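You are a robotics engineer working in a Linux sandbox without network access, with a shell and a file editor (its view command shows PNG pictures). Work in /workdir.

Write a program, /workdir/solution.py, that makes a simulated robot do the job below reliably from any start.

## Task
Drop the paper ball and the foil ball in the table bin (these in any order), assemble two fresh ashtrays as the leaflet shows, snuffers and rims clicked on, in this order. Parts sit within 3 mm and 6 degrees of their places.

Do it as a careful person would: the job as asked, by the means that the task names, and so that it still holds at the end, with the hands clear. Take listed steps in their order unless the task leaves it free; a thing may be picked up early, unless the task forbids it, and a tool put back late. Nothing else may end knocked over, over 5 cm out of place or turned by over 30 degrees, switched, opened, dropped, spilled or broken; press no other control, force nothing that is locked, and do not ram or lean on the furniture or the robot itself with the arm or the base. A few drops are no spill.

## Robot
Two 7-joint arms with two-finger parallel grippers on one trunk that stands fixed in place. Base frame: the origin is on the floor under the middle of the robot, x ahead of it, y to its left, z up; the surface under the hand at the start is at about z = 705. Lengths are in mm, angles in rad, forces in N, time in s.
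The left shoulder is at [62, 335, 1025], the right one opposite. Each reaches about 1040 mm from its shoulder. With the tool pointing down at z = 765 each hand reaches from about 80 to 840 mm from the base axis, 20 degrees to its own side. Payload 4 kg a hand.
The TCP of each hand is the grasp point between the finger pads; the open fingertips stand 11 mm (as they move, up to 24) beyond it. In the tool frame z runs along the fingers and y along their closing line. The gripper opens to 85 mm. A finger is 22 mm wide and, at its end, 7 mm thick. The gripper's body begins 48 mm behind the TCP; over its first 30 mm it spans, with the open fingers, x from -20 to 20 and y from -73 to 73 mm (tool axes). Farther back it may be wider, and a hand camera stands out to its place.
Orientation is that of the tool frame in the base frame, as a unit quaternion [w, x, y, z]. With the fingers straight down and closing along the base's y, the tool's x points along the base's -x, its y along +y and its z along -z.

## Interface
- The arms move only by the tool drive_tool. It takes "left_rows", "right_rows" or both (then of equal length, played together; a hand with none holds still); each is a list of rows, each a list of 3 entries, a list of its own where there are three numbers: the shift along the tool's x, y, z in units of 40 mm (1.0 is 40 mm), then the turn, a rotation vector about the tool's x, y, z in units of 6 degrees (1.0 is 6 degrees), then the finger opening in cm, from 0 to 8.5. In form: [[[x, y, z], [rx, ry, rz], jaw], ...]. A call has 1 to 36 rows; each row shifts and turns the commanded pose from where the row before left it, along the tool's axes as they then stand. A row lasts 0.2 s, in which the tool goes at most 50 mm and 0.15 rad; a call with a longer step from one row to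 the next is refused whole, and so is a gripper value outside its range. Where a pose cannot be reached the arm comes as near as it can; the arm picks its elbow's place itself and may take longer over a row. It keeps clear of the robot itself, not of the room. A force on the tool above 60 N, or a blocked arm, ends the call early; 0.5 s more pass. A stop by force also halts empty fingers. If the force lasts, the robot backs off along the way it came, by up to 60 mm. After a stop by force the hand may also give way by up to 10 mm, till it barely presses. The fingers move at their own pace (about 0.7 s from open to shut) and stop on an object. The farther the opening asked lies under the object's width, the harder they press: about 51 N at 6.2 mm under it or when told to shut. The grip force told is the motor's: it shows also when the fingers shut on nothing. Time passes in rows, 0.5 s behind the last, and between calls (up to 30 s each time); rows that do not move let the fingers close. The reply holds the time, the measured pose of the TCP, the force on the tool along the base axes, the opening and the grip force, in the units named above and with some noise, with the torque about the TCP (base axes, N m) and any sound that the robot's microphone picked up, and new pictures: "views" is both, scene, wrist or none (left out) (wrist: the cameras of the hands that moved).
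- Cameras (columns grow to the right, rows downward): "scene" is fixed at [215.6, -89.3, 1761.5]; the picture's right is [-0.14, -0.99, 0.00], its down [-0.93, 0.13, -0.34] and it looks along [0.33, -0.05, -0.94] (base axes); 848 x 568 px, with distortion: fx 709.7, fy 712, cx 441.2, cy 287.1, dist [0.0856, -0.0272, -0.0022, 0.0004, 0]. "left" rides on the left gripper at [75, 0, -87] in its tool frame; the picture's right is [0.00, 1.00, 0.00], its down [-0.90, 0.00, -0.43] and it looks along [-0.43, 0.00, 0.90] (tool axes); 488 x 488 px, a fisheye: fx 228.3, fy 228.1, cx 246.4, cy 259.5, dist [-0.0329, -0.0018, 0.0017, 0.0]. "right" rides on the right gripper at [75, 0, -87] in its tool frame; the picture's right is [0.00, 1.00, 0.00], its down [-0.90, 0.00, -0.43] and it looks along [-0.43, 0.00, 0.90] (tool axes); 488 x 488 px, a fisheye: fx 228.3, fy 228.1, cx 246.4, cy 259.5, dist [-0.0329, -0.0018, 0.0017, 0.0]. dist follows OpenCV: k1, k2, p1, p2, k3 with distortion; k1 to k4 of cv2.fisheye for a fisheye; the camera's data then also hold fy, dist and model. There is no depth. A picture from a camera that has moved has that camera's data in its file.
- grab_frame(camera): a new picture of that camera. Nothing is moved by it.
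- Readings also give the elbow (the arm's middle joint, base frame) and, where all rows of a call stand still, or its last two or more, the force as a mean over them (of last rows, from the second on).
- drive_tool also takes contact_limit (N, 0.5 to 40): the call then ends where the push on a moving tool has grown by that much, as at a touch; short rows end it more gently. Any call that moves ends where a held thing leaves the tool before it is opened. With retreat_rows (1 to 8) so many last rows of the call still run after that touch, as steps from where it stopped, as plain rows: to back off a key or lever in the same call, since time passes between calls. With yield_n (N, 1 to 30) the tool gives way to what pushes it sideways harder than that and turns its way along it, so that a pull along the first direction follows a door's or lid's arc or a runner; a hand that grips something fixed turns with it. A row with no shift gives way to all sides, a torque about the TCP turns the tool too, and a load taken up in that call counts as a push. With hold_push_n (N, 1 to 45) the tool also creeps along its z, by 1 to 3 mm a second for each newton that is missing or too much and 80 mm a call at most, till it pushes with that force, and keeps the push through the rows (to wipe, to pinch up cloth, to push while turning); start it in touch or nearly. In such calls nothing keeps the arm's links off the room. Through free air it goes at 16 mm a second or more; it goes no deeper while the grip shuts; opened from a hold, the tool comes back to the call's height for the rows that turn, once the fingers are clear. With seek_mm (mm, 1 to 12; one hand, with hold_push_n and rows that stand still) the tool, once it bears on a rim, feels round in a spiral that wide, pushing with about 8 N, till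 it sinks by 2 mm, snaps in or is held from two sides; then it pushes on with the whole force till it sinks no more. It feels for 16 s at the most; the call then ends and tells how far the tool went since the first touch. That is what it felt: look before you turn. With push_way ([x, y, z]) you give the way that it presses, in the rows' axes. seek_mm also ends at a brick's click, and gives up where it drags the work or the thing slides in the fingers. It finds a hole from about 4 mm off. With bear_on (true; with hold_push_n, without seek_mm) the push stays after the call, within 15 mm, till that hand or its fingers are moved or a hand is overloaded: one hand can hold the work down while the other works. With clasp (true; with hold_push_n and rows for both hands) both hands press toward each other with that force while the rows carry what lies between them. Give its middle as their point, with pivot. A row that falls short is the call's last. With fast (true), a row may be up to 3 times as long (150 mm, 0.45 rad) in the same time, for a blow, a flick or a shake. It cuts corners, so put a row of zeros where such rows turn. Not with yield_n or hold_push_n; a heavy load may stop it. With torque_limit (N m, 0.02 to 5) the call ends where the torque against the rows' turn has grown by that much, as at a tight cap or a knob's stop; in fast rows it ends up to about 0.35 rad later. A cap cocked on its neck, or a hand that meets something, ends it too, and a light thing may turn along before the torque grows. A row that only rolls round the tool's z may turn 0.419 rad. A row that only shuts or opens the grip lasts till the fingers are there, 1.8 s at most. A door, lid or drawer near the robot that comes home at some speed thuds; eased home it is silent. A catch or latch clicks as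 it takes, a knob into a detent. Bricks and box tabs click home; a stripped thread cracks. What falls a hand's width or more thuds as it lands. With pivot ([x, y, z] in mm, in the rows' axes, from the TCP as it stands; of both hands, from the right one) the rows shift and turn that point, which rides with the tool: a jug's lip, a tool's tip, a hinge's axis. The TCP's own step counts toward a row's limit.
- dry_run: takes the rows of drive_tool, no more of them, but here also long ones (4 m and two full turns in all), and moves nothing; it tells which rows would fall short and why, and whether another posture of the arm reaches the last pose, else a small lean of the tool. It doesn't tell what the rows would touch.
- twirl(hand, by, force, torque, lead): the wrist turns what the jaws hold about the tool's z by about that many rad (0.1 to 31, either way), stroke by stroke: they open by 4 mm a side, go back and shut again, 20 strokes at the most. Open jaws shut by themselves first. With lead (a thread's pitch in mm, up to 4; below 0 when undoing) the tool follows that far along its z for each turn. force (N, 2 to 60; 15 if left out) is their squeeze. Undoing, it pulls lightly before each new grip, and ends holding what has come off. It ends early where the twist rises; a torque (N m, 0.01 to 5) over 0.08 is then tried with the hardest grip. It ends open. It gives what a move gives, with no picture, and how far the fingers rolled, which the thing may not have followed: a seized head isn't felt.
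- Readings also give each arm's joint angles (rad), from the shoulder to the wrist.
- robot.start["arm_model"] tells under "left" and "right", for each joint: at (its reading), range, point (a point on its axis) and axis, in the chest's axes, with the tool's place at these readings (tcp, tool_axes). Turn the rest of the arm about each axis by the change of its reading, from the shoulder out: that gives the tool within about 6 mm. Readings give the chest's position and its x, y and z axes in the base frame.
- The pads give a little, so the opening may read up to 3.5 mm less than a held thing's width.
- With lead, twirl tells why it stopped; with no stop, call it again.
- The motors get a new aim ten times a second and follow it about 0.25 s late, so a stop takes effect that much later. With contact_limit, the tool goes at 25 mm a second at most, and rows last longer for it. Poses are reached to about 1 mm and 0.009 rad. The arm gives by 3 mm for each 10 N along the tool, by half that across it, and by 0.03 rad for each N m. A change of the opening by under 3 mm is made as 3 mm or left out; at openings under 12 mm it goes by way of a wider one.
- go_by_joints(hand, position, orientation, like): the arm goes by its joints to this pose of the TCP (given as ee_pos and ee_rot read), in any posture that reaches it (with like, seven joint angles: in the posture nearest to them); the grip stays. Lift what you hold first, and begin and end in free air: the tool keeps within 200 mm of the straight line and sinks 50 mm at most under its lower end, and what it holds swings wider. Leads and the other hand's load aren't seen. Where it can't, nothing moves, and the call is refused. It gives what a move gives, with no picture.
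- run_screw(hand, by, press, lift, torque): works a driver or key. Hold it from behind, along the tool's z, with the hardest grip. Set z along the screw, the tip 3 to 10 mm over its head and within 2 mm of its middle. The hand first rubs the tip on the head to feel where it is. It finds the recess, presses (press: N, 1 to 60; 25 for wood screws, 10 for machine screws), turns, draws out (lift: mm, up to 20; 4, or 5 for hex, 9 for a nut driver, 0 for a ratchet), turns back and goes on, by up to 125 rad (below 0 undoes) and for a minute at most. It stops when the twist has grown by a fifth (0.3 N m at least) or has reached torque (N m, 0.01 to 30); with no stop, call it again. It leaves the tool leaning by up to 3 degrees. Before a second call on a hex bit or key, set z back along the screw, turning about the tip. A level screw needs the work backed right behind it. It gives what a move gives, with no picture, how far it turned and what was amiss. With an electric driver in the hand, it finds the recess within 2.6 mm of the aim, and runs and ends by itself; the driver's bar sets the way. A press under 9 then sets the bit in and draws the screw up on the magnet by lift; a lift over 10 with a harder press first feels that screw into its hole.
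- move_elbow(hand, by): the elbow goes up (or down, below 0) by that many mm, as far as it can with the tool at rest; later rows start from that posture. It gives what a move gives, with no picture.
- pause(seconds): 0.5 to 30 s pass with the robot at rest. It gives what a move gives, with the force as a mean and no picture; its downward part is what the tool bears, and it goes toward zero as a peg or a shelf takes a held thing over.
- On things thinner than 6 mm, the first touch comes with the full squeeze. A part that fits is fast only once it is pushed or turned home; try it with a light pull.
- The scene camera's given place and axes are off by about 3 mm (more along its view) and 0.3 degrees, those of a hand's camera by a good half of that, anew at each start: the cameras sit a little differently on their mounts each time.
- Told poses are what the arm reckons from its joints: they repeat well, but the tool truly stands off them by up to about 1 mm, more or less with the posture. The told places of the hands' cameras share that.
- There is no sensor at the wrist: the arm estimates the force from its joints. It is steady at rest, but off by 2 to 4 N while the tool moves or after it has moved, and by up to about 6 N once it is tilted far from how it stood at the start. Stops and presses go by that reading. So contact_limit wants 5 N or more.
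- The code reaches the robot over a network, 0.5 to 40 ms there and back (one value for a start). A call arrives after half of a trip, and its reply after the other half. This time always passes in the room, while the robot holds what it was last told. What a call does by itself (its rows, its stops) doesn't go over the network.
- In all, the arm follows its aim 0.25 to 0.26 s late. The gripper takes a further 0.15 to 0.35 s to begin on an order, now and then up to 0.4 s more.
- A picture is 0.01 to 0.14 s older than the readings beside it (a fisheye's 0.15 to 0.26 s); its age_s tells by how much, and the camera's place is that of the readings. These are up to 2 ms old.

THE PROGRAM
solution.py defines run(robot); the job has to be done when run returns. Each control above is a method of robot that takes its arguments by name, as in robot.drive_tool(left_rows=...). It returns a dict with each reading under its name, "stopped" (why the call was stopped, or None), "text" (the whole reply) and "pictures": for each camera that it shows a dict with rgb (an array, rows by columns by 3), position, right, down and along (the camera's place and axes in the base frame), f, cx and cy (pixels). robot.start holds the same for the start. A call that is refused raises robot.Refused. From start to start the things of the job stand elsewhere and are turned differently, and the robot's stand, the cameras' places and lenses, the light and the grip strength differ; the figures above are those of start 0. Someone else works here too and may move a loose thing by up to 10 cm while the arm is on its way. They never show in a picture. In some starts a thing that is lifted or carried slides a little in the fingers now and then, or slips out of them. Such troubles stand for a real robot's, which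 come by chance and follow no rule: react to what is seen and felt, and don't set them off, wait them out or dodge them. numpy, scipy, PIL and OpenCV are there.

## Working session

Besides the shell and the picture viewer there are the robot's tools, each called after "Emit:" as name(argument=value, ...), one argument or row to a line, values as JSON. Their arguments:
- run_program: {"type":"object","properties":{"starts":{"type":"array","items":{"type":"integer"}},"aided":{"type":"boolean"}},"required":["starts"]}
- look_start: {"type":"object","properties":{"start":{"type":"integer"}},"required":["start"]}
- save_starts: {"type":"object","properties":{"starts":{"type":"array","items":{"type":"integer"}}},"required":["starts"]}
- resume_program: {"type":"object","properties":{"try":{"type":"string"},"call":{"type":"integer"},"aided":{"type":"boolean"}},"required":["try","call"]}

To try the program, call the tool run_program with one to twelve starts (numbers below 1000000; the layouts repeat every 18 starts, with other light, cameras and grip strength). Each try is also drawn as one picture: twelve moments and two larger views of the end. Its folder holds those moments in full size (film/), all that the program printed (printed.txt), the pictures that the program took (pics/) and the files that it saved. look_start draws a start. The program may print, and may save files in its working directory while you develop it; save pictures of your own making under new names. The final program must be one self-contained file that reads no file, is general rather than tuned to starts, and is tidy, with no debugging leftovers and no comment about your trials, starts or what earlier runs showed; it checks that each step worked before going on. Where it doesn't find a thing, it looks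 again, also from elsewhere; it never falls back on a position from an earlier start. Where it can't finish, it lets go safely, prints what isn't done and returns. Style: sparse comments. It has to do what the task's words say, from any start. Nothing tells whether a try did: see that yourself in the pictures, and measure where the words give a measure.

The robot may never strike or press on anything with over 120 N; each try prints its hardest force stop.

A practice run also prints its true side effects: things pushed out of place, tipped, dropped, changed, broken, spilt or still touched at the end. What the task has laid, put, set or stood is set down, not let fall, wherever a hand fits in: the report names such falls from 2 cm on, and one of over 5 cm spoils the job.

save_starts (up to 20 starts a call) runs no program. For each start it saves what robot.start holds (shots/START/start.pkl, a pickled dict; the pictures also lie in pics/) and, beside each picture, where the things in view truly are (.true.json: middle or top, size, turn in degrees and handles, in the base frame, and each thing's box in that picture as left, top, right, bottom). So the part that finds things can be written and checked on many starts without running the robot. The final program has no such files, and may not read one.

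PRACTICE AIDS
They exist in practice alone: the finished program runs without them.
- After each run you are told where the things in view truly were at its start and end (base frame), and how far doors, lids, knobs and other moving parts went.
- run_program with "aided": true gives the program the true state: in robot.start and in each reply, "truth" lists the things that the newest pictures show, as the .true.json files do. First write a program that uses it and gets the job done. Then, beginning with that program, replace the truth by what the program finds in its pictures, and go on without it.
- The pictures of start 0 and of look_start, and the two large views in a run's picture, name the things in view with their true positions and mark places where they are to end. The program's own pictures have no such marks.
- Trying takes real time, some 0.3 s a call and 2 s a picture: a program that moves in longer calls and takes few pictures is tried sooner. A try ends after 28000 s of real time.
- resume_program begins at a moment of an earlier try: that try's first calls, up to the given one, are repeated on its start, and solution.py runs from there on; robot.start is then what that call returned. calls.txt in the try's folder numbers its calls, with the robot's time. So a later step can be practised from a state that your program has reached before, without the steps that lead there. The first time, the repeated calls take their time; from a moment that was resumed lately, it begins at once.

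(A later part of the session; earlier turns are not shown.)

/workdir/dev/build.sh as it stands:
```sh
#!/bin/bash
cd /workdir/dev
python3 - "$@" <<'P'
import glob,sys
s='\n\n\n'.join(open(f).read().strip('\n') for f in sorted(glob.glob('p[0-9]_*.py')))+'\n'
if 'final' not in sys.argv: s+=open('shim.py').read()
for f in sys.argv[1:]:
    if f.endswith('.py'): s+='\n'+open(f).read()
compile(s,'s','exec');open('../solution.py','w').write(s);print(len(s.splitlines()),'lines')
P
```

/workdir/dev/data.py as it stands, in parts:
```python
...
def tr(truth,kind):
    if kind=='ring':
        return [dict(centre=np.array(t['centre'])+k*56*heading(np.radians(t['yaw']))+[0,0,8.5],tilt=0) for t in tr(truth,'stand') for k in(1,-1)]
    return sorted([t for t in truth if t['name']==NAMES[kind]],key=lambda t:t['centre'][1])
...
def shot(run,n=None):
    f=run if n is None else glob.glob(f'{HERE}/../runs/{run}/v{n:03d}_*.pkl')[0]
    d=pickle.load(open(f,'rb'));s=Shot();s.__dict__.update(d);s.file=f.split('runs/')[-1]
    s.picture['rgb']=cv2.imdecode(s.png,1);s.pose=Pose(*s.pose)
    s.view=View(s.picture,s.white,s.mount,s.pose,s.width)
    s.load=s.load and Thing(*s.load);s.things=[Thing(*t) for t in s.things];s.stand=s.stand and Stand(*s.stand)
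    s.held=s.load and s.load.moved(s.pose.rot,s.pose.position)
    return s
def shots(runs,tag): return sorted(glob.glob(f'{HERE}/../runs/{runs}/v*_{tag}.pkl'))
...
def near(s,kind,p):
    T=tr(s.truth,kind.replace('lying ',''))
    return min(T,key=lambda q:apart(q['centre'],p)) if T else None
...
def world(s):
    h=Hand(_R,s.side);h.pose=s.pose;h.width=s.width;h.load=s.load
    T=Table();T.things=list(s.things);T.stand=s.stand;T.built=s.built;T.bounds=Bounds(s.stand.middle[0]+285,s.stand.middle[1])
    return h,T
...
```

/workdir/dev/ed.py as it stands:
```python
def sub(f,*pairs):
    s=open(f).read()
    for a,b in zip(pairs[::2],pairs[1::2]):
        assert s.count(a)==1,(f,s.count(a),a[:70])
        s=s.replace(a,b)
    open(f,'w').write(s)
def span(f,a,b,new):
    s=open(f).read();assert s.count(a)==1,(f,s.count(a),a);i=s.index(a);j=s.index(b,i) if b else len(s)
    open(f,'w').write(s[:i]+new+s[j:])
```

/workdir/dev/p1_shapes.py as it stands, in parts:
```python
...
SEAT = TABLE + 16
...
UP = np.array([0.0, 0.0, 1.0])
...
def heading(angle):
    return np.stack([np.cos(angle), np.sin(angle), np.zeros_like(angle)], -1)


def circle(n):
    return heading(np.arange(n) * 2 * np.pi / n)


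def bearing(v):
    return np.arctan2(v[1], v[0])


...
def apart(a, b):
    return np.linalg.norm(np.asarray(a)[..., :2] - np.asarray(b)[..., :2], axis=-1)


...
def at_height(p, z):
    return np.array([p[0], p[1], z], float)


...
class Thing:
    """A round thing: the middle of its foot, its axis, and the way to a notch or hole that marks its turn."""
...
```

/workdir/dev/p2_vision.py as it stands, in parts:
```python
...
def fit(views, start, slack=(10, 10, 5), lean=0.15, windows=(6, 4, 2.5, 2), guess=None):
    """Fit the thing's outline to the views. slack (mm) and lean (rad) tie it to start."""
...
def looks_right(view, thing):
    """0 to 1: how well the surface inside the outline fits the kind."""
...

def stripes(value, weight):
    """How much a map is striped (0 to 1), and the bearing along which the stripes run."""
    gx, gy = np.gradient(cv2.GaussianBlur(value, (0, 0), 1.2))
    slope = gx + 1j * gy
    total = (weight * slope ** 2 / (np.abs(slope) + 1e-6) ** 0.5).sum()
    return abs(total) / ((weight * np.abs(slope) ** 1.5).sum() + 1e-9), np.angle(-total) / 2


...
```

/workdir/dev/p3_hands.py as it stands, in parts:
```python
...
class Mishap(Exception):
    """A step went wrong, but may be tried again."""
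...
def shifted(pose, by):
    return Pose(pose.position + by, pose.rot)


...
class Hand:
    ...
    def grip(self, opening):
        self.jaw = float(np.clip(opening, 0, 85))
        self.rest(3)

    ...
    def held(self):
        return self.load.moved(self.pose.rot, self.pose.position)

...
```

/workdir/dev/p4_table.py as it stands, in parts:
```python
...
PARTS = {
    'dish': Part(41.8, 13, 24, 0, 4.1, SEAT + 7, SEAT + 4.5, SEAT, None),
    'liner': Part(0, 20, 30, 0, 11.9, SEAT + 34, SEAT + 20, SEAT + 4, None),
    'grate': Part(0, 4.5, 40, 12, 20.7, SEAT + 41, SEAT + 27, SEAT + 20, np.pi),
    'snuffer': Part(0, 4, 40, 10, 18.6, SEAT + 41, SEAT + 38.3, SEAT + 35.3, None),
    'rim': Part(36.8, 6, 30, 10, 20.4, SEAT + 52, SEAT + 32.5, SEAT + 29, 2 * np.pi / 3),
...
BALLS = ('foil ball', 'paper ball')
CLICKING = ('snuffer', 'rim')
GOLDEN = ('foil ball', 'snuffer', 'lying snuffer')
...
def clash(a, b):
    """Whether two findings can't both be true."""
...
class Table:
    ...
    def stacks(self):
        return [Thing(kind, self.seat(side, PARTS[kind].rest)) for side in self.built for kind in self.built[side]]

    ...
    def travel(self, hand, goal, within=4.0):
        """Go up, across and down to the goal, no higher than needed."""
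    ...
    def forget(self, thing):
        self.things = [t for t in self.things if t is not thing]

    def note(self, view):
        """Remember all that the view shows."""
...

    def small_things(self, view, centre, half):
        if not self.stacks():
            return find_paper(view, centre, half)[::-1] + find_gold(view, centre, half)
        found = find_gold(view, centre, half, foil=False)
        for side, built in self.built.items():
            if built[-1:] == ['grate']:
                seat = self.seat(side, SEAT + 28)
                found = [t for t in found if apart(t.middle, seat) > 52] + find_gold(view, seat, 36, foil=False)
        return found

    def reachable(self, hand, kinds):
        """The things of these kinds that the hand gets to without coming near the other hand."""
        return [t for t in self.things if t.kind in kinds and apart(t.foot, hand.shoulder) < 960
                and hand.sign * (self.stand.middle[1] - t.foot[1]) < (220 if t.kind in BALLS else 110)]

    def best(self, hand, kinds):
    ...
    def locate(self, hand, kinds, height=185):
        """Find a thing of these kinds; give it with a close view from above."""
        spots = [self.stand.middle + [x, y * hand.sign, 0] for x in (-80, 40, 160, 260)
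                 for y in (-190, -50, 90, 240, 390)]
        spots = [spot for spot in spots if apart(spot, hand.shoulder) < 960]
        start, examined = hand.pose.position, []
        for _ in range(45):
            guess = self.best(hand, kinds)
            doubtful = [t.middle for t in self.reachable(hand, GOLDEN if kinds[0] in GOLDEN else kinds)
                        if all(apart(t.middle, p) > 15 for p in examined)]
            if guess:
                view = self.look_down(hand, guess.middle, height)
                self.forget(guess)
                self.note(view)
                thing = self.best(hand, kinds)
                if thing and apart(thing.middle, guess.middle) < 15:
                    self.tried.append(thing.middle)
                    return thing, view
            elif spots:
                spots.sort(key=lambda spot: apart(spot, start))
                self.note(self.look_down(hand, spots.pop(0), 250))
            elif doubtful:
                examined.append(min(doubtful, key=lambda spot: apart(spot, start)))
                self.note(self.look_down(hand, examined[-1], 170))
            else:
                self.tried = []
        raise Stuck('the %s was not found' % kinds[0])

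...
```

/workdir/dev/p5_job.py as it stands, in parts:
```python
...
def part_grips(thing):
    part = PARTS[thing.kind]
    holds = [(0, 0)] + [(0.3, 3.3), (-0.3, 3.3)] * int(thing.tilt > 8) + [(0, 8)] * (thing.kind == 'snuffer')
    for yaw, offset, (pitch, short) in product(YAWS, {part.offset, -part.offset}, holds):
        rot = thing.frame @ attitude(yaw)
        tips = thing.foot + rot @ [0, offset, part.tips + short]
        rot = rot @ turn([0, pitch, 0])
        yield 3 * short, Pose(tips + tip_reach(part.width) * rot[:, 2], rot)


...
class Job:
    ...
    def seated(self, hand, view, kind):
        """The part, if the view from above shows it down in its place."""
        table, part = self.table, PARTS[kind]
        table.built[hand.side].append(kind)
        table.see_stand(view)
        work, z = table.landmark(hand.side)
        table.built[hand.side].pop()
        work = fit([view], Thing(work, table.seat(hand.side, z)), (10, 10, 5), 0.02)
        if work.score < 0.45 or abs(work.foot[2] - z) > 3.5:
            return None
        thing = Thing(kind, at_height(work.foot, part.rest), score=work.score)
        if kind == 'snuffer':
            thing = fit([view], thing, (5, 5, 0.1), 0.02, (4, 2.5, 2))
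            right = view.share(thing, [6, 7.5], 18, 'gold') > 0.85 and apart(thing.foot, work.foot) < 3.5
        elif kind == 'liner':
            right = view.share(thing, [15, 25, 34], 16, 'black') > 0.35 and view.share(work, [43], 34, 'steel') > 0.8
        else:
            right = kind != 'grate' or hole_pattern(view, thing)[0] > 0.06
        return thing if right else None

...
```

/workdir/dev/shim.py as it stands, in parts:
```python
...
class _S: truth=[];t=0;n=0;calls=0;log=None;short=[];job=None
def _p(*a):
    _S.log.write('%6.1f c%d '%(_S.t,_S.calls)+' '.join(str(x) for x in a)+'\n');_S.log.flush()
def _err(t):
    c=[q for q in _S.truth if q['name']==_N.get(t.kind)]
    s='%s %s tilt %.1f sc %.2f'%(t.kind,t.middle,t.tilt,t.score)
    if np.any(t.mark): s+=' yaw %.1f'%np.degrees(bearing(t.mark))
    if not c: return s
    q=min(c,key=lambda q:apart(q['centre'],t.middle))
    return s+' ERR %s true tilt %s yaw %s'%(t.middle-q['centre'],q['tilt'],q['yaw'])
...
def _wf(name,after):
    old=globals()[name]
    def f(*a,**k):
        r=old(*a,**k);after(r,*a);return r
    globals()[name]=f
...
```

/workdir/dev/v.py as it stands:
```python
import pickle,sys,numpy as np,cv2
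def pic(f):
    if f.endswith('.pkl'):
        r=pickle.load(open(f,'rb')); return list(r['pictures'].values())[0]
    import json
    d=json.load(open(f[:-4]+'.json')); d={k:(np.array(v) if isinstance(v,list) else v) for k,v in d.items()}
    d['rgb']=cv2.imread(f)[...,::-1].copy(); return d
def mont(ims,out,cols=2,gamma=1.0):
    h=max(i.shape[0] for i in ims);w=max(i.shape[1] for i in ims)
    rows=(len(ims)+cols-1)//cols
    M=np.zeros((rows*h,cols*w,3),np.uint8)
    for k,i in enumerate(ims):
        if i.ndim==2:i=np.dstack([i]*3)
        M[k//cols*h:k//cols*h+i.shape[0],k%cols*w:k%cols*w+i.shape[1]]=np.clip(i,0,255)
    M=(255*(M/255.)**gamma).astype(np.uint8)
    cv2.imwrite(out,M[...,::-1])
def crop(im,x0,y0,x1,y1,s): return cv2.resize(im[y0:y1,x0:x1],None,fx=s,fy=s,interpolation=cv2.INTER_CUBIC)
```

```bash
cd /workdir/dev && python3 - <<'E'
from ed import *
sub('p2_vision.py','''def stripes(value, weight):''','''def find_askew(view, kind, seat):
    """The likeliest pose of a part that lies on the work at this seat, or leans on it."""
    rests = ((8, 18, -0.45), (15, 34, -0.1), (30, 36, 0), (25, 40, 0.25), (40, 30, 0.55),
             (45, 18, 0.85), (58, 16, 0.7), (72, 12, 0.55), (80, 0, 0.3))  # outward, upward, tilt
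    found = [Thing(kind, seat)]
    for way, (out, up, tilt) in product(circle(24), rests):
        start = Thing(kind, seat + out * way + up * UP, np.cos(tilt) * UP + np.sin(tilt) * way)
        start = fit([view], start, windows=(12, 7))
        if start.score > 0.15:
            found.append(fit([view], start))
            found[-1].score *= looks_right(view, found[-1])
    return max(found, key=lambda t: t.score)


def stripes(value, weight):''')
sub('p4_table.py','''                self.note(view)
                thing = self.best(hand, kinds)
''','''                self.note(view)
                if guess.kind in PARTS and guess.radius > 20 and apart(guess.foot, self.seat(hand.side)) < 125:
                    self.note_askew(view, guess.kind, hand.side)
                thing = self.best(hand, kinds)
''','''    def small_things(self''','''    def note_askew(self, view, kind, side):
        thing = find_askew(view, kind, self.seat(side))
        rivals = [t for t in self.things if clash(t, thing)]
        if thing.score > max([0.5] + [t.score for t in rivals if t.kind == kind]):
            self.things = [t for t in self.things if t not in rivals] + [thing]

    def small_things(self''')
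sub('p5_job.py','''    holds = [(0, 0)] + [(0.3, 3.3), (-0.3, 3.3)] * int(thing.tilt > 8) + [(0, 8)] * (thing.kind == 'snuffer')
''','''    holds = [(0, 0), (0, 8)] if thing.kind == 'snuffer' else [(0, 0)]
    holds += [(pitch, 3.3) for pitch in (0.3, -0.3, 0.6, -0.6) if thing.tilt > 90 * pitch ** 2]
''')
E
cat > x_late.py <<'E'
class _X: rng=None;n={}
_ss=Job.see_seat
def _ss2(J,h,v):
    seat=_ss(J,h,v)
    if _X.rng is None:_X.rng=np.random.default_rng(int(h.robot.start['pictures']['left']['rgb'].sum()))
    key=(h.side,h.load.kind);R=_X.rng
    if key[1]!='snuffer' and key not in _X.n:
        _X.n[key]=1
        if R.random()<{'dish':.3,'liner':.35,'grate':.5,'rim':1}[key[1]]:
            f=h.held().foot;d=R.uniform(6,70);way=heading(bearing(f-seat)+R.uniform(-.7,.7))
            p=at_height(seat,PARTS[key[1]].entry+8)+d*way
            J.table.travel(h,shifted(h.pose,p-f))
            _p('INJECT late',d);_S.short.append('%.0f DROP %s %.0f'%(_S.t,key[1],d))
            h.grip(h.width+8);raise Mishap('the x')
    return seat
Job.see_seat=_ss2
_wf('find_askew',lambda r,*a:_p('askew',_err(r)))
E
./build.sh x_late.py
```

```text
1639 lines
```

Emit:
run_program(
  starts=[163,165,166,168,170,171,174,178],
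  aided=true,
)

```text
start 163: the program ran to its end; ended at 370 s after 259 calls; force stops 0; side effects: none; picture: runs/023_start163/film.png
truly, at the start (base frame, mm): paper ball middle [755.0, -70.0, 720.0], turned -76.0 degrees; table bin middle [726.0, -280.0, 755.0], turned -86.0 degrees; foil ball middle [748.0, -127.0, 720.0], turned 45.0 degrees; ashtray stand middle [581.0, -104.0, 716.0], turned -87.0 degrees; steel dish middle [493.0, 85.0, 730.0], turned -15.0 degrees; black liner middle [608.0, 102.0, 731.0], turned -90.0 degrees; steel grate middle [633.0, 252.0, 720.0], turned 44.0 degrees; steel dish middle [483.0, -297.0, 730.0], turned -91.0 degrees; black liner middle [601.0, -299.0, 731.0], turned -91.0 degrees; steel grate middle [599.0, -431.0, 720.0], turned -91.0 degrees; brass snuffer middle [534.0, 201.0, 722.0], turned -15.0 degrees; notched rim middle [483.0, 292.0, 719.0], turned 174.0 degrees; brass snuffer middle [544.0, -364.0, 722.0], turned 179.0 degrees; notched rim middle [452.0, -430.0, 720.0], turned -158.0 degrees; green parts board middle [540.0, -364.0, 709.0], turned -91.0 degrees; green parts board middle [548.0, 168.0, 709.0], turned -90.0 degrees
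truly, at the end (base frame, mm): paper ball middle [732.0, -274.0, 721.0], turned -156.0 degrees; table bin middle [726.0, -280.0, 755.0], turned -86.0 degrees; foil ball middle [745.0, -303.0, 720.0], turned 144.0 degrees; ashtray stand middle [581.0, -104.0, 716.0], turned -87.0 degrees; steel dish middle [578.0, -48.0, 738.0], turned -106.0 degrees; black liner middle [608.0, 102.0, 731.0], turned -90.0 degrees; steel grate middle [633.0, 252.0, 720.0], turned 44.0 degrees; steel dish middle [592.0, -236.0, 739.0], turned -41.0 degrees; black liner middle [593.0, -341.0, 731.0], turned -30.0 degrees; steel grate middle [599.0, -431.0, 720.0], turned -91.0 degrees; brass snuffer middle [534.0, 201.0, 722.0], turned -15.0 degrees; notched rim middle [483.0, 292.0, 719.0], turned 174.0 degrees; brass snuffer middle [542.0, -365.0, 722.0], turned 180.0 degrees; notched rim middle [452.0, -430.0, 720.0], turned -158.0 degrees; green parts board middle [548.0, 168.0, 709.0], turned -90.0 degrees; green parts board middle [540.0, -364.0, 709.0], turned -91.0 degrees
Stopped, as the stand was not found. Not done: the right liner, the left liner, the right grate, the left grate, the right snuffer, the left snuffer, the right rim, the left rim.
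151 DROP dish 11; 153 M x; 249 M stand is not where it was seen; 263 M stand is not where it was seen; 277 M stand is not where it was seen; 291 M stand is not where it was seen; 306 M stand is not where it was seen; 320 M stand is not where it was seen

start 165: the program ran to its end; ended at 677 s after 477 calls; force stops 0; side effects: none; picture: runs/023_start165/film.png
truly, at the start (base frame, mm): paper ball middle [575.0, -94.0, 720.0], turned -90.0 degrees; table bin middle [578.0, -280.0, 755.0], turned -85.0 degrees; foil ball middle [633.0, -186.0, 716.0], turned 102.0 degrees; ashtray stand middle [420.0, -97.0, 716.0], turned 81.0 degrees; steel dish middle [340.0, 102.0, 730.0], turned -90.0 degrees; black liner middle [509.0, 114.0, 731.0], turned 93.0 degrees; steel grate middle [453.0, 267.0, 720.0], turned -8.0 degrees; steel dish middle [313.0, -317.0, 730.0], turned -46.0 degrees; black liner middle [458.0, -302.0, 731.0], turned -90.0 degrees; steel grate middle [458.0, -434.0, 720.0], turned -90.0 degrees; brass snuffer middle [402.0, 168.0, 722.0], turned 180.0 degrees; notched rim middle [343.0, 234.0, 720.0], turned 180.0 degrees; brass snuffer middle [402.0, -368.0, 722.0], turned 180.0 degrees; notched rim middle [321.0, -479.0, 719.0], turned -128.0 degrees; green parts board middle [398.0, -368.0, 709.0], turned -90.0 degrees; paper scrap middle [604.0, -487.0, 715.0], its own corners [[611.0, -467.0, 717.0], [583.0, -483.0, 709.0], [598.0, -504.0, 710.0], [621.0, -488.0, 710.0]], 100% lying open
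truly, at the end (base frame, mm): paper ball middle [565.0, -256.0, 718.0], turned 160.0 degrees; table bin middle [578.0, -280.0, 755.0], turned -85.0 degrees; foil ball middle [579.0, -306.0, 719.0], turned 37.0 degrees; ashtray stand middle [420.0, -97.0, 716.0], turned 81.0 degrees; steel dish middle [429.0, -43.0, 738.0], turned 173.0 degrees; black liner middle [429.0, -43.0, 743.0], turned 12.0 degrees; steel grate middle [430.0, -43.0, 748.0], turned -100.0 degrees; steel dish middle [411.0, -152.0, 738.0], turned -26.0 degrees; black liner middle [412.0, -151.0, 743.0], turned 0.0 degrees; steel grate middle [412.0, -151.0, 748.0], turned 81.0 degrees; brass snuffer middle [429.0, -43.0, 764.0], turned 110.0 degrees; notched rim middle [429.0, -43.0, 757.0], turned 20.0 degrees; brass snuffer middle [412.0, -151.0, 764.0], turned -109.0 degrees; notched rim middle [411.0, -152.0, 757.0], turned 19.0 degrees; green parts board middle [398.0, -368.0, 709.0], turned -90.0 degrees; green parts board middle [398.0, 168.0, 709.0], turned -90.0 degrees
184 DROP dish 28; 186 M x; 356 DROP grate 25; 358 M x; 498 M rim slipped out; 526 DROP rim 46; 528 M x; 617 DROP rim 49; 618 M x

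start 166: the program ran to its end; ended at 707 s after 487 calls; force stops 0; side effects: none; picture: runs/023_start166/film.png
truly, at the start (base frame, mm): paper ball middle [744.0, 41.0, 720.0], turned -90.0 degrees; table bin middle [732.0, -162.0, 755.0], turned -91.0 degrees; foil ball middle [739.0, -30.0, 720.0], turned 25.0 degrees; ashtray stand middle [581.0, 8.0, 716.0], turned -93.0 degrees; steel dish middle [478.0, 212.0, 730.0], turned -90.0 degrees; black liner middle [624.0, 201.0, 731.0], turned -160.0 degrees; steel grate middle [648.0, 354.0, 719.0], turned -69.0 degrees; steel dish middle [490.0, -202.0, 730.0], turned -90.0 degrees; black liner middle [608.0, -202.0, 731.0], turned -90.0 degrees; steel grate middle [597.0, -390.0, 720.0], turned 85.0 degrees; brass snuffer middle [540.0, 278.0, 722.0], turned 180.0 degrees; notched rim middle [481.0, 344.0, 720.0], turned 180.0 degrees; brass snuffer middle [552.0, -268.0, 722.0], turned 180.0 degrees; notched rim middle [469.0, -372.0, 719.0], turned -180.0 degrees; green parts board middle [548.0, -268.0, 709.0], turned -90.0 degrees; green parts board middle [536.0, 278.0, 709.0], turned -90.0 degrees
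truly, at the end (base frame, mm): paper ball middle [755.0, -168.0, 721.0], turned -19.0 degrees; table bin middle [732.0, -162.0, 755.0], turned -91.0 degrees; foil ball middle [711.0, -163.0, 720.0], turned -125.0 degrees; ashtray stand middle [582.0, 8.0, 716.0], turned -93.0 degrees; steel dish middle [585.0, 64.0, 738.0], turned 159.0 degrees; black liner middle [586.0, 63.0, 743.0], turned 109.0 degrees; steel grate middle [585.0, 63.0, 748.0], turned -92.0 degrees; steel dish middle [580.0, -48.0, 738.0], turned 99.0 degrees; black liner middle [580.0, -48.0, 743.0], turned 0.0 degrees; steel grate middle [580.0, -48.0, 748.0], turned 86.0 degrees; brass snuffer middle [586.0, 63.0, 764.0], turned 90.0 degrees; notched rim middle [585.0, 64.0, 757.0], turned 27.0 degrees; brass snuffer middle [580.0, -48.0, 764.0], turned -90.0 degrees; notched rim middle [580.0, -48.0, 757.0], turned -94.0 degrees; green parts board middle [536.0, 278.0, 709.0], turned -90.0 degrees; green parts board middle [548.0, -268.0, 709.0], turned -90.0 degrees
150 DROP dish 16; 152 M x; 175 M dish was missed; 347 DROP grate 70; 348 M x; 517 M snuffer does not go into its place; 569 DROP rim 14; 571 M x; 641 DROP rim 39; 643 M x

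start 168: the program ran to its end; ended at 701 s after 496 calls; force stops 0; side effects: none; picture: runs/023_start168/film.png
truly, at the start (base frame, mm): paper ball middle [639.0, 36.0, 720.0], turned -97.0 degrees; table bin middle [638.0, -185.0, 755.0], turned -90.0 degrees; foil ball middle [576.0, -89.0, 716.0], turned -28.0 degrees; ashtray stand middle [448.0, 17.0, 716.0], turned -97.0 degrees; steel dish middle [394.0, 215.0, 730.0], turned -87.0 degrees; black liner middle [512.0, 221.0, 731.0], turned -87.0 degrees; steel grate middle [509.0, 394.0, 720.0], turned -63.0 degrees; steel dish middle [358.0, -186.0, 730.0], turned 99.0 degrees; black liner middle [508.0, -202.0, 731.0], turned -90.0 degrees; steel grate middle [508.0, -334.0, 720.0], turned -90.0 degrees; brass snuffer middle [376.0, 282.0, 722.0], turned -80.0 degrees; notched rim middle [388.0, 389.0, 720.0], turned -7.0 degrees; brass snuffer middle [368.0, -296.0, 722.0], turned 2.0 degrees; notched rim middle [392.0, -387.0, 720.0], turned 156.0 degrees; green parts board middle [448.0, -268.0, 709.0], turned -90.0 degrees; ashtray middle [648.0, -397.0, 724.0], turned -166.0 degrees
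truly, at the end (base frame, mm): paper ball middle [649.0, -219.0, 720.0], turned -168.0 degrees; table bin middle [638.0, -185.0, 755.0], turned -90.0 degrees; foil ball middle [664.0, -174.0, 723.0], turned -27.0 degrees; ashtray stand middle [448.0, 17.0, 716.0], turned -97.0 degrees; steel dish middle [456.0, 72.0, 738.0], turned 173.0 degrees; black liner middle [457.0, 72.0, 743.0], turned -175.0 degrees; steel grate middle [456.0, 71.0, 748.0], turned -96.0 degrees; steel dish middle [441.0, -38.0, 738.0], turned 107.0 degrees; black liner middle [441.0, -37.0, 743.0], turned 18.0 degrees; steel grate middle [442.0, -37.0, 748.0], turned 85.0 degrees; brass snuffer middle [457.0, 72.0, 764.0], turned -179.0 degrees; notched rim middle [456.0, 72.0, 757.0], turned 144.0 degrees; brass snuffer middle [441.0, -37.0, 764.0], turned 101.0 degrees; notched rim middle [441.0, -38.0, 757.0], turned -99.0 degrees; green parts board middle [448.0, -268.0, 709.0], turned -90.0 degrees; green parts board middle [449.0, 284.0, 709.0], turned -87.0 degrees
212 DROP liner 17; 213 M x; 241 DROP liner 14; 243 M x; 272 DROP grate 54; 274 M x; 343 turn grate; 367 DROP grate 21; 368 M x; 519 DROP rim 14; 520 M x; 551 M rim does not go into its place; 606 DROP rim 47; 607 M x; 681 turn rim

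start 170: the program ran to its end; ended at 665 s after 473 calls; force stops 0; side effects: none; picture: runs/023_start170/film.png
truly, at the start (base frame, mm): paper ball middle [530.0, -97.0, 720.0], turned -91.0 degrees; table bin middle [588.0, -285.0, 755.0], turned -90.0 degrees; foil ball middle [505.0, -161.0, 720.0], turned -105.0 degrees; ashtray stand middle [379.0, -99.0, 716.0], turned -91.0 degrees; steel dish middle [340.0, 102.0, 730.0], turned -90.0 degrees; black liner middle [458.0, 102.0, 731.0], turned -90.0 degrees; steel grate middle [489.0, 213.0, 720.0], turned -143.0 degrees; steel dish middle [335.0, -285.0, 730.0], turned -15.0 degrees; black liner middle [458.0, -302.0, 731.0], turned -90.0 degrees; steel grate middle [458.0, -434.0, 720.0], turned -90.0 degrees; brass snuffer middle [402.0, 168.0, 722.0], turned 180.0 degrees; notched rim middle [343.0, 234.0, 720.0], turned 180.0 degrees; brass snuffer middle [402.0, -368.0, 722.0], turned 180.0 degrees; notched rim middle [343.0, -434.0, 720.0], turned 180.0 degrees; green parts board middle [398.0, -368.0, 709.0], turned -90.0 degrees; ashtray middle [598.0, -497.0, 724.0], turned -166.0 degrees
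truly, at the end (base frame, mm): paper ball middle [585.0, -279.0, 720.0], turned -151.0 degrees; table bin middle [588.0, -285.0, 755.0], turned -90.0 degrees; foil ball middle [610.0, -267.0, 720.0], turned -134.0 degrees; ashtray stand middle [379.0, -100.0, 716.0], turned -91.0 degrees; steel dish middle [381.0, -44.0, 738.0], turned 159.0 degrees; black liner middle [382.0, -44.0, 743.0], turned -160.0 degrees; steel grate middle [382.0, -44.0, 748.0], turned 89.0 degrees; steel dish middle [379.0, -155.0, 738.0], turned 56.0 degrees; black liner middle [380.0, -156.0, 743.0], turned 51.0 degrees; steel grate middle [380.0, -156.0, 748.0], turned 90.0 degrees; brass snuffer middle [382.0, -44.0, 764.0], turned 109.0 degrees; notched rim middle [381.0, -44.0, 757.0], turned 150.0 degrees; brass snuffer middle [380.0, -156.0, 764.0], turned -100.0 degrees; notched rim middle [379.0, -155.0, 757.0], turned 27.0 degrees; green parts board middle [398.0, 168.0, 709.0], turned -90.0 degrees; green parts board middle [398.0, -368.0, 709.0], turned -90.0 degrees
152 DROP dish 16; 154 M x; 211 DROP dish 64; 213 M x; 267 DROP liner 37; 268 M x; 297 M liner does not go into its place; 519 DROP rim 45; 520 M x; 594 DROP rim 56; 596 M x

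start 171: the program ran to its end; ended at 700 s after 489 calls; force stops 0; side effects: none; picture: runs/023_start171/film.png
truly, at the start (base frame, mm): paper ball middle [723.0, -37.0, 720.0], turned -79.0 degrees; table bin middle [738.0, -235.0, 755.0], turned -90.0 degrees; foil ball middle [718.0, -93.0, 720.0], turned 50.0 degrees; ashtray stand middle [572.0, -44.0, 716.0], turned -94.0 degrees; steel dish middle [482.0, 148.0, 730.0], turned -89.0 degrees; black liner middle [618.0, 166.0, 731.0], turned 18.0 degrees; steel grate middle [650.0, 314.0, 719.0], turned -37.0 degrees; steel dish middle [490.0, -252.0, 730.0], turned -90.0 degrees; black liner middle [624.0, -226.0, 731.0], turned -79.0 degrees; steel grate middle [608.0, -384.0, 720.0], turned -90.0 degrees; brass snuffer middle [492.0, 221.0, 722.0], turned -100.0 degrees; notched rim middle [483.0, 319.0, 720.0], turned -81.0 degrees; brass snuffer middle [626.0, -301.0, 722.0], turned 150.0 degrees; notched rim middle [493.0, -384.0, 720.0], turned 180.0 degrees; green parts board middle [548.0, -318.0, 709.0], turned -90.0 degrees; green parts board middle [539.0, 215.0, 709.0], turned -89.0 degrees
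truly, at the end (base frame, mm): table bin middle [738.0, -235.0, 755.0], turned -90.0 degrees; ashtray stand middle [573.0, -44.0, 716.0], turned -94.0 degrees; black liner middle [578.0, 11.0, 743.0], turned -122.0 degrees; steel grate middle [578.0, 11.0, 748.0], turned -93.0 degrees; steel dish middle [569.0, -100.0, 738.0], turned -49.0 degrees; black liner middle [569.0, -100.0, 743.0], turned 11.0 degrees; steel grate middle [569.0, -100.0, 748.0], turned 86.0 degrees; brass snuffer middle [578.0, 11.0, 764.0], turned 168.0 degrees; notched rim middle [577.0, 11.0, 757.0], turned 27.0 degrees; brass snuffer middle [569.0, -100.0, 764.0], turned -123.0 degrees; notched rim middle [569.0, -100.0, 757.0], turned 146.0 degrees; green parts board middle [548.0, -318.0, 709.0], turned -90.0 degrees; green parts board middle [539.0, 215.0, 709.0], turned -89.0 degrees; ashtray middle [748.0, -447.0, 724.0], turned -166.0 degrees; sponge middle [750.0, 430.0, 721.0]; paper scrap middle [754.0, -437.0, 715.0], its own corners [[761.0, -417.0, 717.0], [733.0, -433.0, 709.0], [748.0, -455.0, 710.0], [771.0, -438.0, 710.0]], 100% lying open
245 DROP liner 35; 246 M x; 344 DROP grate 23; 345 M x; 492 DROP rim 28; 494 M x; 541 M rim does not go into its place; 572 turn rim; 608 DROP rim 22; 610 M x

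start 174: the program ran to its end; ended at 614 s after 436 calls; force stops 0; side effects: none; picture: runs/023_start174/film.png
truly, at the start (base frame, mm): paper ball middle [577.0, 14.0, 720.0], turned -77.0 degrees; table bin middle [631.0, -167.0, 755.0], turned -86.0 degrees; foil ball middle [565.0, -34.0, 720.0], turned 19.0 degrees; ashtray stand middle [428.0, -5.0, 716.0], turned -90.0 degrees; steel dish middle [390.0, 202.0, 730.0], turned -90.0 degrees; black liner middle [532.0, 221.0, 731.0], turned -31.0 degrees; steel grate middle [546.0, 355.0, 720.0], turned 61.0 degrees; steel dish middle [379.0, -224.0, 730.0], turned -87.0 degrees; black liner middle [491.0, -201.0, 731.0], turned -165.0 degrees; steel grate middle [498.0, -393.0, 720.0], turned 2.0 degrees; brass snuffer middle [452.0, 268.0, 722.0], turned 180.0 degrees; notched rim middle [402.0, 370.0, 720.0], turned 27.0 degrees; brass snuffer middle [533.0, -273.0, 722.0], turned 12.0 degrees; notched rim middle [371.0, -400.0, 719.0], turned 4.0 degrees; green parts board middle [448.0, 268.0, 709.0], turned -90.0 degrees; shallow used ashtray middle [583.0, -11.0, 717.0], turned -77.0 degrees
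truly, at the end (base frame, mm): paper ball middle [631.0, -226.0, 718.0], turned 173.0 degrees; table bin middle [630.0, -257.0, 755.0], turned -87.0 degrees; foil ball middle [630.0, -280.0, 721.0], turned 49.0 degrees; ashtray stand middle [428.0, -5.0, 716.0], turned -90.0 degrees; steel dish middle [429.0, 51.0, 738.0], turned 159.0 degrees; black liner middle [430.0, 50.0, 743.0], turned -122.0 degrees; steel grate middle [430.0, 50.0, 748.0], turned -92.0 degrees; steel dish middle [429.0, -60.0, 738.0], turned 22.0 degrees; black liner middle [430.0, -60.0, 743.0], turned -79.0 degrees; steel grate middle [429.0, -60.0, 748.0], turned 89.0 degrees; brass snuffer middle [430.0, 50.0, 764.0], turned 89.0 degrees; notched rim middle [429.0, 51.0, 757.0], turned -89.0 degrees; brass snuffer middle [430.0, -60.0, 764.0], turned 101.0 degrees; notched rim middle [429.0, -60.0, 757.0], turned -93.0 degrees; green parts board middle [441.0, -287.0, 709.0], turned -87.0 degrees; green parts board middle [448.0, 268.0, 709.0], turned -90.0 degrees
213 DROP liner 8; 214 M x; 272 M grate slipped out; 295 DROP grate 35; 297 M x; 474 DROP rim 69; 476 M x; 508 M rim does not go into its place; 561 DROP rim 42; 562 M x

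start 178: the program ran to its end; ended at 645 s after 437 calls; force stops 0; side effects: none; picture: runs/023_start178/film.png
truly, at the start (base frame, mm): paper ball middle [629.0, 67.0, 720.0], turned -58.0 degrees; table bin middle [621.0, -132.0, 755.0], turned -88.0 degrees; foil ball middle [657.0, 23.0, 720.0], turned -58.0 degrees; ashtray stand middle [454.0, 46.0, 716.0], turned -96.0 degrees; steel dish middle [390.0, 252.0, 730.0], turned -90.0 degrees; black liner middle [508.0, 252.0, 731.0], turned -90.0 degrees; steel grate middle [554.0, 370.0, 720.0], turned 22.0 degrees; steel dish middle [367.0, -142.0, 730.0], turned 86.0 degrees; black liner middle [496.0, -153.0, 731.0], turned -91.0 degrees; steel grate middle [495.0, -285.0, 720.0], turned -91.0 degrees; brass snuffer middle [468.0, 349.0, 722.0], turned 49.0 degrees; notched rim middle [385.0, 435.0, 720.0], turned -178.0 degrees; brass snuffer middle [440.0, -219.0, 722.0], turned 179.0 degrees; notched rim middle [355.0, -313.0, 720.0], turned 33.0 degrees; green parts board middle [436.0, -219.0, 709.0], turned -91.0 degrees; paper scrap middle [654.0, -337.0, 715.0], its own corners [[661.0, -317.0, 717.0], [633.0, -333.0, 709.0], [648.0, -354.0, 710.0], [671.0, -338.0, 710.0]], 100% lying open
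truly, at the end (base frame, mm): paper ball middle [633.0, -140.0, 721.0], turned -39.0 degrees; table bin middle [621.0, -132.0, 755.0], turned -88.0 degrees; foil ball middle [598.0, -110.0, 722.0], turned 156.0 degrees; ashtray stand middle [454.0, 46.0, 716.0], turned -96.0 degrees; steel dish middle [461.0, 102.0, 738.0], turned 150.0 degrees; black liner middle [462.0, 101.0, 743.0], turned 179.0 degrees; steel grate middle [462.0, 101.0, 748.0], turned -97.0 degrees; steel dish middle [448.0, -8.0, 738.0], turned 175.0 degrees; black liner middle [447.0, -9.0, 743.0], turned 29.0 degrees; steel grate middle [447.0, -8.0, 748.0], turned -97.0 degrees; brass snuffer middle [462.0, 101.0, 764.0], turned -43.0 degrees; notched rim middle [461.0, 102.0, 757.0], turned 142.0 degrees; brass snuffer middle [447.0, -9.0, 764.0], turned -100.0 degrees; notched rim middle [448.0, -8.0, 757.0], turned 22.0 degrees; green parts board middle [448.0, 318.0, 709.0], turned -90.0 degrees; green parts board middle [436.0, -219.0, 709.0], turned -91.0 degrees
217 DROP liner 22; 218 M x; 471 DROP rim 44; 472 M x; 534 turn rim; 579 DROP rim 38; 580 M x
```

```bash
cd /workdir/runs && awk '$1>=148 && $1<=195' 023_start163/log.txt | cut -c1-160 | grep -v "^$"; grep -h "askew" 023_*/log.txt | cut -c13-150 | awk 'NR%2==0' | sed 's/\[[^]]*\]//;s/yaw [-0-9.]*//g' | head -40
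```

```text
 149.3 c93  look 23 place_part right [ 578.6 -172.5  894.9] yaw 60 twist 0.84 [-0.2  0.8 -0.7  1.7  0.7  0.9  0.3]
 149.3 c93 load [ -1.4 -41.9 -36.2] [ 0.3 -0. ] dish [ 575.3 -256.2  788. ] tilt 0.2 sc 0.90 ERR [-1.7 -2.2 -0. ] true tilt 0 yaw -51.0
 149.3 c93 seat [ 582.5 -161.7  720.9] loadx -7 [-0.   0.5 -0.1] angle -87.4
 151.0 c94 INJECT late 11.014075828128732
 152.6 c95  grip 12.4 12.0 0.0
 152.6 c95 MISHAP the x
 158.7 c100  look 24 finish_part right [ 581.9 -164.8  900.9] yaw 30 twist 0.23 [-0.1  0.8 -0.6  1.7  0.5  0.8 -0.2]
 158.7 c100 seated dish [ 586.  -166.8  738. ] tilt 0.0 sc 0.61 ERR [-2.   0.2 -5. ] true tilt 7 yaw -49.0
 161.6 c101 DONE right dish cpu 12 
 164.8 c104  look 25 locate left [494.6  84.3 893.3] yaw -20 twist 0.21 [ 0.4  0.6 -0.2  1.9  0.2  0.6 -0.3]
 164.8 c104 located dish [492.   84.1 729.9] tilt 2.2 sc 0.99 ERR [-1.  -0.9 -0.1] true tilt 0 yaw -15.0
 167.2 c107  look 26 pick_part left [574.7  97.1 902.3] yaw -20 twist 0.10 [ 0.4  0.7 -0.1  1.7  0.2  0.7 -0.2]
 167.2 c107 measured dish [491.7  84.1 730. ] tilt 0.0 sc 0.98 ERR [-1.3 -0.9 -0. ] true tilt 0 yaw -15.0
 171.8 c109  feel False [506.  123.2 749.3] left [-0.  -0.2 -0.4] F [-1.2  0.  -0.2] None
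 173.6 c110  grip 0.0 4.4 45.5
 178.5 c114  look 27 place_part left [580.1 -43.7 871.8] yaw -110 twist -1.41 [ 0.3  1.1 -0.5  1.1  0.5  1.1  1.1]
 178.5 c114 load [ -0.9 -41.9 -35.3] [ 0.1 -0. ] dish [567.3  43.6 763.3] tilt 0.2 sc 0.89 ERR [-0.7 -0.4  1.3] true tilt 0 yaw -106.0
 178.5 c114 seat [576.7 -48.5 721.8] loadx -9 [-0.8  1.8  0.8] angle -87.4
 185.0 c119  feel True [616.8 -63.4 757. ] left [1.1 0.2 8.7] F [-0.1 -1.4  0.8] foot 721.7
 186.5 c120  grip 12.4 12.0 0.0
 191.9 c124  look 28 finish_part left [577.9 -50.9 903.5] yaw -50 twist -0.26 [ 0.4  0.9 -0.3  1.4  0.3  1.   0.1]
 191.9 c124 seated dish [576.3 -49.4 738. ] tilt 0.0 sc 1.00 ERR [-1.7 -1.4 -0. ] true tilt 0 yaw -106.0
 194.8 c125 DONE left dish cpu 13 
askew dish  tilt 11.9 sc 0.38 ERR [ -9.9 -18.3  -9.6] true tilt 0 
askew grate  tilt 6.2 sc 0.96 ERR [-0.7 -4.7  0.4] true tilt 10 
askew rim  tilt 29.6 sc 0.98 ERR [-0.9  0.4 -0.1] true tilt 30 
askew dish  tilt 21.5 sc 0.74 ERR [-0.7  2.7  1.6] true tilt 8 
askew grate  tilt 41.7 sc 0.98 ERR [ 0.5 -1.8 -0.3] true tilt 43 
askew rim  tilt 43.5 sc 0.91 ERR [-0.6  0.3  0.2] true tilt 44 
askew grate  tilt 61.0 sc 0.75 ERR [-0.9  0.   0.5] true tilt 62 
askew rim  tilt 6.8 sc 0.70 ERR [-0.3 -0.3 -0.7] true tilt 8 
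askew dish  tilt 9.0 sc 0.98 ERR [ 0.7 -0.2  0.9] true tilt 8 
askew liner  tilt 1.2 sc 0.87 ERR [0.7 0.1 0.7] true tilt 0 
askew rim  tilt 39.4 sc 0.77 ERR [ 1.2  0.5 -0.4] true tilt 40 
askew grate  tilt 7.0 sc 1.00 ERR [ 1.1 -4.1  0.7] true tilt 10 
askew rim  tilt 46.2 sc 0.77 ERR [-0.4 -0.3  0.1] true tilt 47 
askew rim  tilt 44.5 sc 0.85 ERR [-0.3  0.5  0.9] true tilt 45 
askew grate  tilt 9.6 sc 0.92 ERR [3.  3.8 0.2] true tilt 10 
askew rim  tilt 33.8 sc 0.72 ERR [-1.3  0.8  0.7] true tilt 35 
askew rim  tilt 39.6 sc 0.91 ERR [-0.1 -0.   0.3] true tilt 40 
askew rim  tilt 44.6 sc 0.89 ERR [ 0.7  0.6 -0.3] true tilt 45 
```

```bash
cd /workdir/dev && cat > t_seat.py <<'E'
from data import *
import collections
R=collections.defaultdict(list)
for f in shots('0[12][0-9]_*','finish_part')+shots('01[0-9]_*','fit_part'):
    s=shot(f)
    if not s.truth:continue
    b=s.built[s.side];kind=list(PARTS)[len(b)] if len(b)<5 else None
    if kind is None:continue
    h,T=world(s);J=Job.__new__(Job);J.table=T
    st=tr(s.truth,'ring')
    if not st:continue
    ring=min(st,key=lambda q:apart(q['centre'],T.seat(s.side)))['centre']
    q=near(s,kind,ring)
    z={'dish':738,'liner':743,'grate':748,'snuffer':765,'rim':758}[kind]
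    ok=bool(q) and apart(q['centre'],ring)<3 and abs(q['centre'][2]-z)<1.6 and q['tilt']<3
    r=J.seated(h,s.view,kind)
    if r: R[kind,ok].append(r.score)
    if bool(r)!=ok: print(s.file,kind,'truth',ok,q and (np.array(q['centre'])-[*ring[:2],z],q['tilt']),r and round(r.score,2))
for k,v in sorted(R.items()):print(k,len(v),np.sort(v)[:8])
E
time python3 t_seat.py
```

```text
021_start122/v052_finish_part.pkl snuffer truth False (array([3., 0., 0.]), 0) 0.85
022_start158/v059_finish_part.pkl snuffer truth False (array([3., 0., 0.]), 0) 0.72
023_start163/v024_finish_part.pkl dish truth False (array([ 4.07, -7.08,  5.  ]), 7) 0.61
('dish', np.False_) 1 [0.61]
('dish', True) 154 [0.95 0.96 0.97 0.97 0.97 0.97 0.97 0.98]
('grate', True) 161 [0.94 0.95 0.95 0.96 0.96 0.97 0.97 0.97]
('liner', True) 150 [0.95 0.96 0.96 0.97 0.98 0.98 0.98 0.98]
('rim', True) 144 [0.62 0.62 0.63 0.63 0.64 0.64 0.64 0.64]
('snuffer', np.False_) 2 [0.72 0.85]
('snuffer', True) 133 [0.55 0.57 0.57 0.62 0.65 0.68 0.68 0.68]
real	2m11.093s
user	2m6.925s
sys	0m3.200s
```

```bash
cd /workdir/dev && cat > t_seat2.py <<'E'
from data import *
Z=[]
for f in shots('0[12][0-9]_*','finish_part')+shots('01[0-9]_*','fit_part'):
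    d=pickle.load(open(f,'rb'))
    if not d['truth'] or d['built'][d['side']]:continue
    s=shot(f);h,T=world(s)
    w=fit([s.view],Thing('seated dish',T.seat(s.side)),(10,10,5),.02)
    Z.append((w.foot[2]-SEAT,apart(w.foot,T.seat(s.side)),w.tilt,w.score))
    if abs(Z[-1][0])>1.2 or Z[-1][1]>2:print(s.file,np.array(Z[-1]))
print(len(Z),np.percentile(Z,[2,50,98],axis=0))
E
python3 t_seat2.py
```

```text
022_start150/v028_finish_part.pkl [-0.15  2.16  0.04  1.  ]
023_start163/v024_finish_part.pkl [-1.53  5.78  0.06  0.61]
023_start165/v028_finish_part.pkl [-1.74  1.62  0.01  0.43]
023_start165/v035_finish_part.pkl [-0.16  2.13  0.07  0.99]
023_start166/v024_finish_part.pkl [-1.37  2.19  0.04  0.43]
023_start170/v024_finish_part.pkl [-4.9   0.59  0.03  0.47]
011_start44/v026_fit_part.pkl [0.17 3.49 0.09 1.  ]
158 [[-1.26  0.21  0.    0.66]
 [ 0.01  0.97  0.03  1.  ]
 [ 0.67  2.16  0.09  1.  ]]
```

```bash
cd /workdir/dev && python3 - <<'E'
from ed import *
span('p2_vision.py','def find_askew','def stripes','''def find_askew(view, kind, prop):
    """Parts of that kind that lie on, or lean against, what stands at prop."""
    rests = ((8, 18, -0.45), (15, 34, -0.1), (30, 36, 0), (25, 40, 0.25), (40, 30, 0.55), (25, 16, 0.35),
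             (45, 18, 0.85), (58, 16, 0.7), (72, 12, 0.55), (55, 8, 0.3), (80, 0, 0.3))  # outward, upward, tilt
    found = []
    for way, (out, up, tilt) in product(circle(24), rests):
        start = Thing(kind, prop + out * way + up * UP, np.cos(tilt) * UP + np.sin(tilt) * way)
        start = fit([view], start, windows=(12, 7))
        if start.score > 0.15:
            found.append(fit([view], start))
            found[-1].score *= looks_right(view, found[-1])
    return [t for t in found if t.score > 0.55]


''')
sub('p4_table.py','''                if guess.kind in PARTS and guess.radius > 20 and apart(guess.foot, self.seat(hand.side)) < 125:
                    self.note_askew(view, guess.kind, hand.side)
''','''                if guess.kind in WIDE and all(t.score < 0.8 for t in self.reachable(hand, kinds)):
                    self.note_askew(view, guess)
''',"CLICKING = (","WIDE = ('dish', 'liner', 'grate', 'rim')\nCLICKING = (")
span('p4_table.py','    def note_askew','    def small_things','''    def note_askew(self, view, guess):
        """Remember a part that has come down on something near the guess."""
        props = [t.foot for t in self.stand.rings + self.things if apart(t.foot, guess.foot) < 125]
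        fitted = [t.foot for t in self.stacks() if t.kind == guess.kind]
        for thing in (t for prop in props for t in find_askew(view, guess.kind, prop)):
            rivals = [t for t in self.things if t.kind == thing.kind and clash(t, thing)]
            if all(t.score < thing.score for t in rivals) and all(apart(thing.foot, p) > 15 for p in fitted):
                self.things = [t for t in self.things if t not in rivals] + [thing]

''')
sub('p5_job.py','''        if work.score < 0.45 or abs(work.foot[2] - z) > 3.5:''','''        if work.score < (0.85 if kind == 'dish' else 0.45) or abs(work.foot[2] - z) > 3.5:''')
E
cat > t_ask.py <<'E'
from data import *
import re
n=0
for d in sorted(glob.glob('../runs/02[123]_*')+glob.glob('../runs/01[46]_*')):
  for f in sorted(glob.glob(d+'/v*_locate.pkl')):
    D=pickle.load(open(f,'rb'))
    if 'fetch_part' not in D['tags']:continue
    kind=list(PARTS)[len(D['built'][D['side']])]
    if kind=='snuffer':continue
    if not any(t[0]==kind and t[3]>1.5 for t in D['things']):continue
    s=shot(f);h,T=world(s);g=T.best(h,[kind])
    if not g:continue
    T.forget(g);T.note(s.view);n+=1
    if all(t.score<.8 for t in T.reachable(h,[kind])):
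        def e(t):
            if not t:return None
            q=near(s,kind,t.middle);return '%.2f %s tilt %.0f/%d'%(t.score,t.middle-q['centre'],t.tilt,q['tilt'])
        a=e(T.best(h,[kind]));t0=time.time();T.note_askew(s.view,g)
        q=near(s,kind,g.foot)
        print(s.file,kind,a,'->',e(T.best(h,[kind])),'%.0fs'%(time.time()-t0),q and round(apart(q['centre'],g.foot)))
print(n)
E
time python3 t_ask.py
```

```text
014_start56/v045_locate.pkl liner None -> None 3s 64
014_start64/v055_locate.pkl grate None -> None 2s None
014_start71/v035_locate.pkl dish None -> None 1s 175
016_start73/v023_locate.pkl dish 0.65 [-0.14  0.49 -6.45] tilt 1/14 -> 0.98 [-0.22 -0.98 -0.6 ] tilt 14/14 6s 29
022_start145/v078_locate.pkl rim None -> 0.63 [-0.59  0.08  0.45] tilt 47/48 4s 47
022_start152/v066_locate.pkl rim None -> None 2s 152
023_start163/v033_locate.pkl liner None -> 0.87 [-0.64 -2.8  11.46] tilt 4/6 3s 3
023_start165/v029_locate.pkl dish None -> 0.92 [-0.45 -0.39  0.37] tilt 6/0 4s 1
023_start165/v052_locate.pkl grate None -> 0.96 [-0.69 -4.66  0.41] tilt 6/10 5s 0
023_start165/v070_locate.pkl rim None -> 0.80 [-0.18 -1.01  0.3 ] tilt 45/46 6s 4
023_start165/v079_locate.pkl rim None -> 0.98 [-0.93  0.37 -0.15] tilt 30/30 8s 23
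023_start166/v025_locate.pkl dish 0.56 [ 0.2   0.28 -8.76] tilt 3/8 -> 0.99 [ 0.65 -1.17 -1.05] tilt 10/8 3s 5
023_start166/v047_locate.pkl grate None -> 0.98 [ 0.49 -1.77 -0.26] tilt 42/43 1s 5
023_start166/v070_locate.pkl rim None -> 0.63 [ 0.94 -0.46 -3.94] tilt 6/8 3s 3
023_start166/v078_locate.pkl rim None -> 0.91 [-0.64  0.32  0.19] tilt 43/44 1s 18
023_start168/v040_locate.pkl grate None -> 0.75 [-0.93  0.03  0.53] tilt 61/62 1s 5
023_start168/v051_locate.pkl grate None -> 1.00 [-0.36 -0.5  -0.01] tilt 9/10 2s 1
023_start168/v067_locate.pkl rim None -> 0.70 [-0.35 -0.32 -0.66] tilt 7/8 3s 10
023_start168/v075_locate.pkl rim None -> 0.87 [-0.35  0.07 -0.49] tilt 46/46 3s 5
023_start170/v025_locate.pkl dish 0.61 [ 0.33  2.29 -6.77] tilt 4/8 -> 1.00 [0.99 0.53 0.87] tilt 11/8 2s 4
023_start170/v032_locate.pkl dish 0.67 [-0.25  1.76 -6.46] tilt 3/15 -> 0.93 [1.21 0.35 0.31] tilt 15/15 3s 3
023_start170/v040_locate.pkl liner None -> 0.89 [0.56 0.07 0.7 ] tilt 2/0 2s 0
023_start170/v069_locate.pkl rim None -> 0.89 [0.49 0.63 0.44] tilt 42/42 4s 13
023_start170/v076_locate.pkl rim None -> 0.77 [ 1.25  0.47 -0.38] tilt 39/40 3s 7
023_start171/v037_locate.pkl liner 0.53 [-179.05  115.56  -41.18] tilt 17/0 -> 0.88 [0.07 0.68 0.23] tilt 1/0 1s 1
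023_start171/v049_locate.pkl grate None -> 1.00 [ 1.05 -4.09  0.67] tilt 7/10 1s 1
023_start171/v065_locate.pkl rim None -> 0.72 [-0.32 -0.53  0.79] tilt 46/47 3s 20
023_start171/v076_locate.pkl rim None -> 0.85 [-0.15  0.56  0.82] tilt 44/45 1s 25
023_start174/v045_locate.pkl grate None -> 0.92 [2.97 3.81 0.16] tilt 10/10 1s 2
023_start174/v064_locate.pkl rim None -> 0.80 [ 0.34 -0.2  -0.64] tilt 40/40 3s 13
023_start174/v073_locate.pkl rim None -> 0.72 [-1.29  0.78  0.74] tilt 34/35 1s 1
023_start178/v033_locate.pkl liner None -> 0.84 [ 1.43 -0.91  1.19] tilt 6/0 1s 1
023_start178/v063_locate.pkl rim None -> 0.91 [-0.09 -0.04  0.31] tilt 40/40 3s 15
023_start178/v073_locate.pkl rim None -> 0.89 [ 0.69  0.65 -0.31] tilt 45/45 1s 12
127
real	2m7.625s
user	2m6.155s
sys	0m0.821s
```

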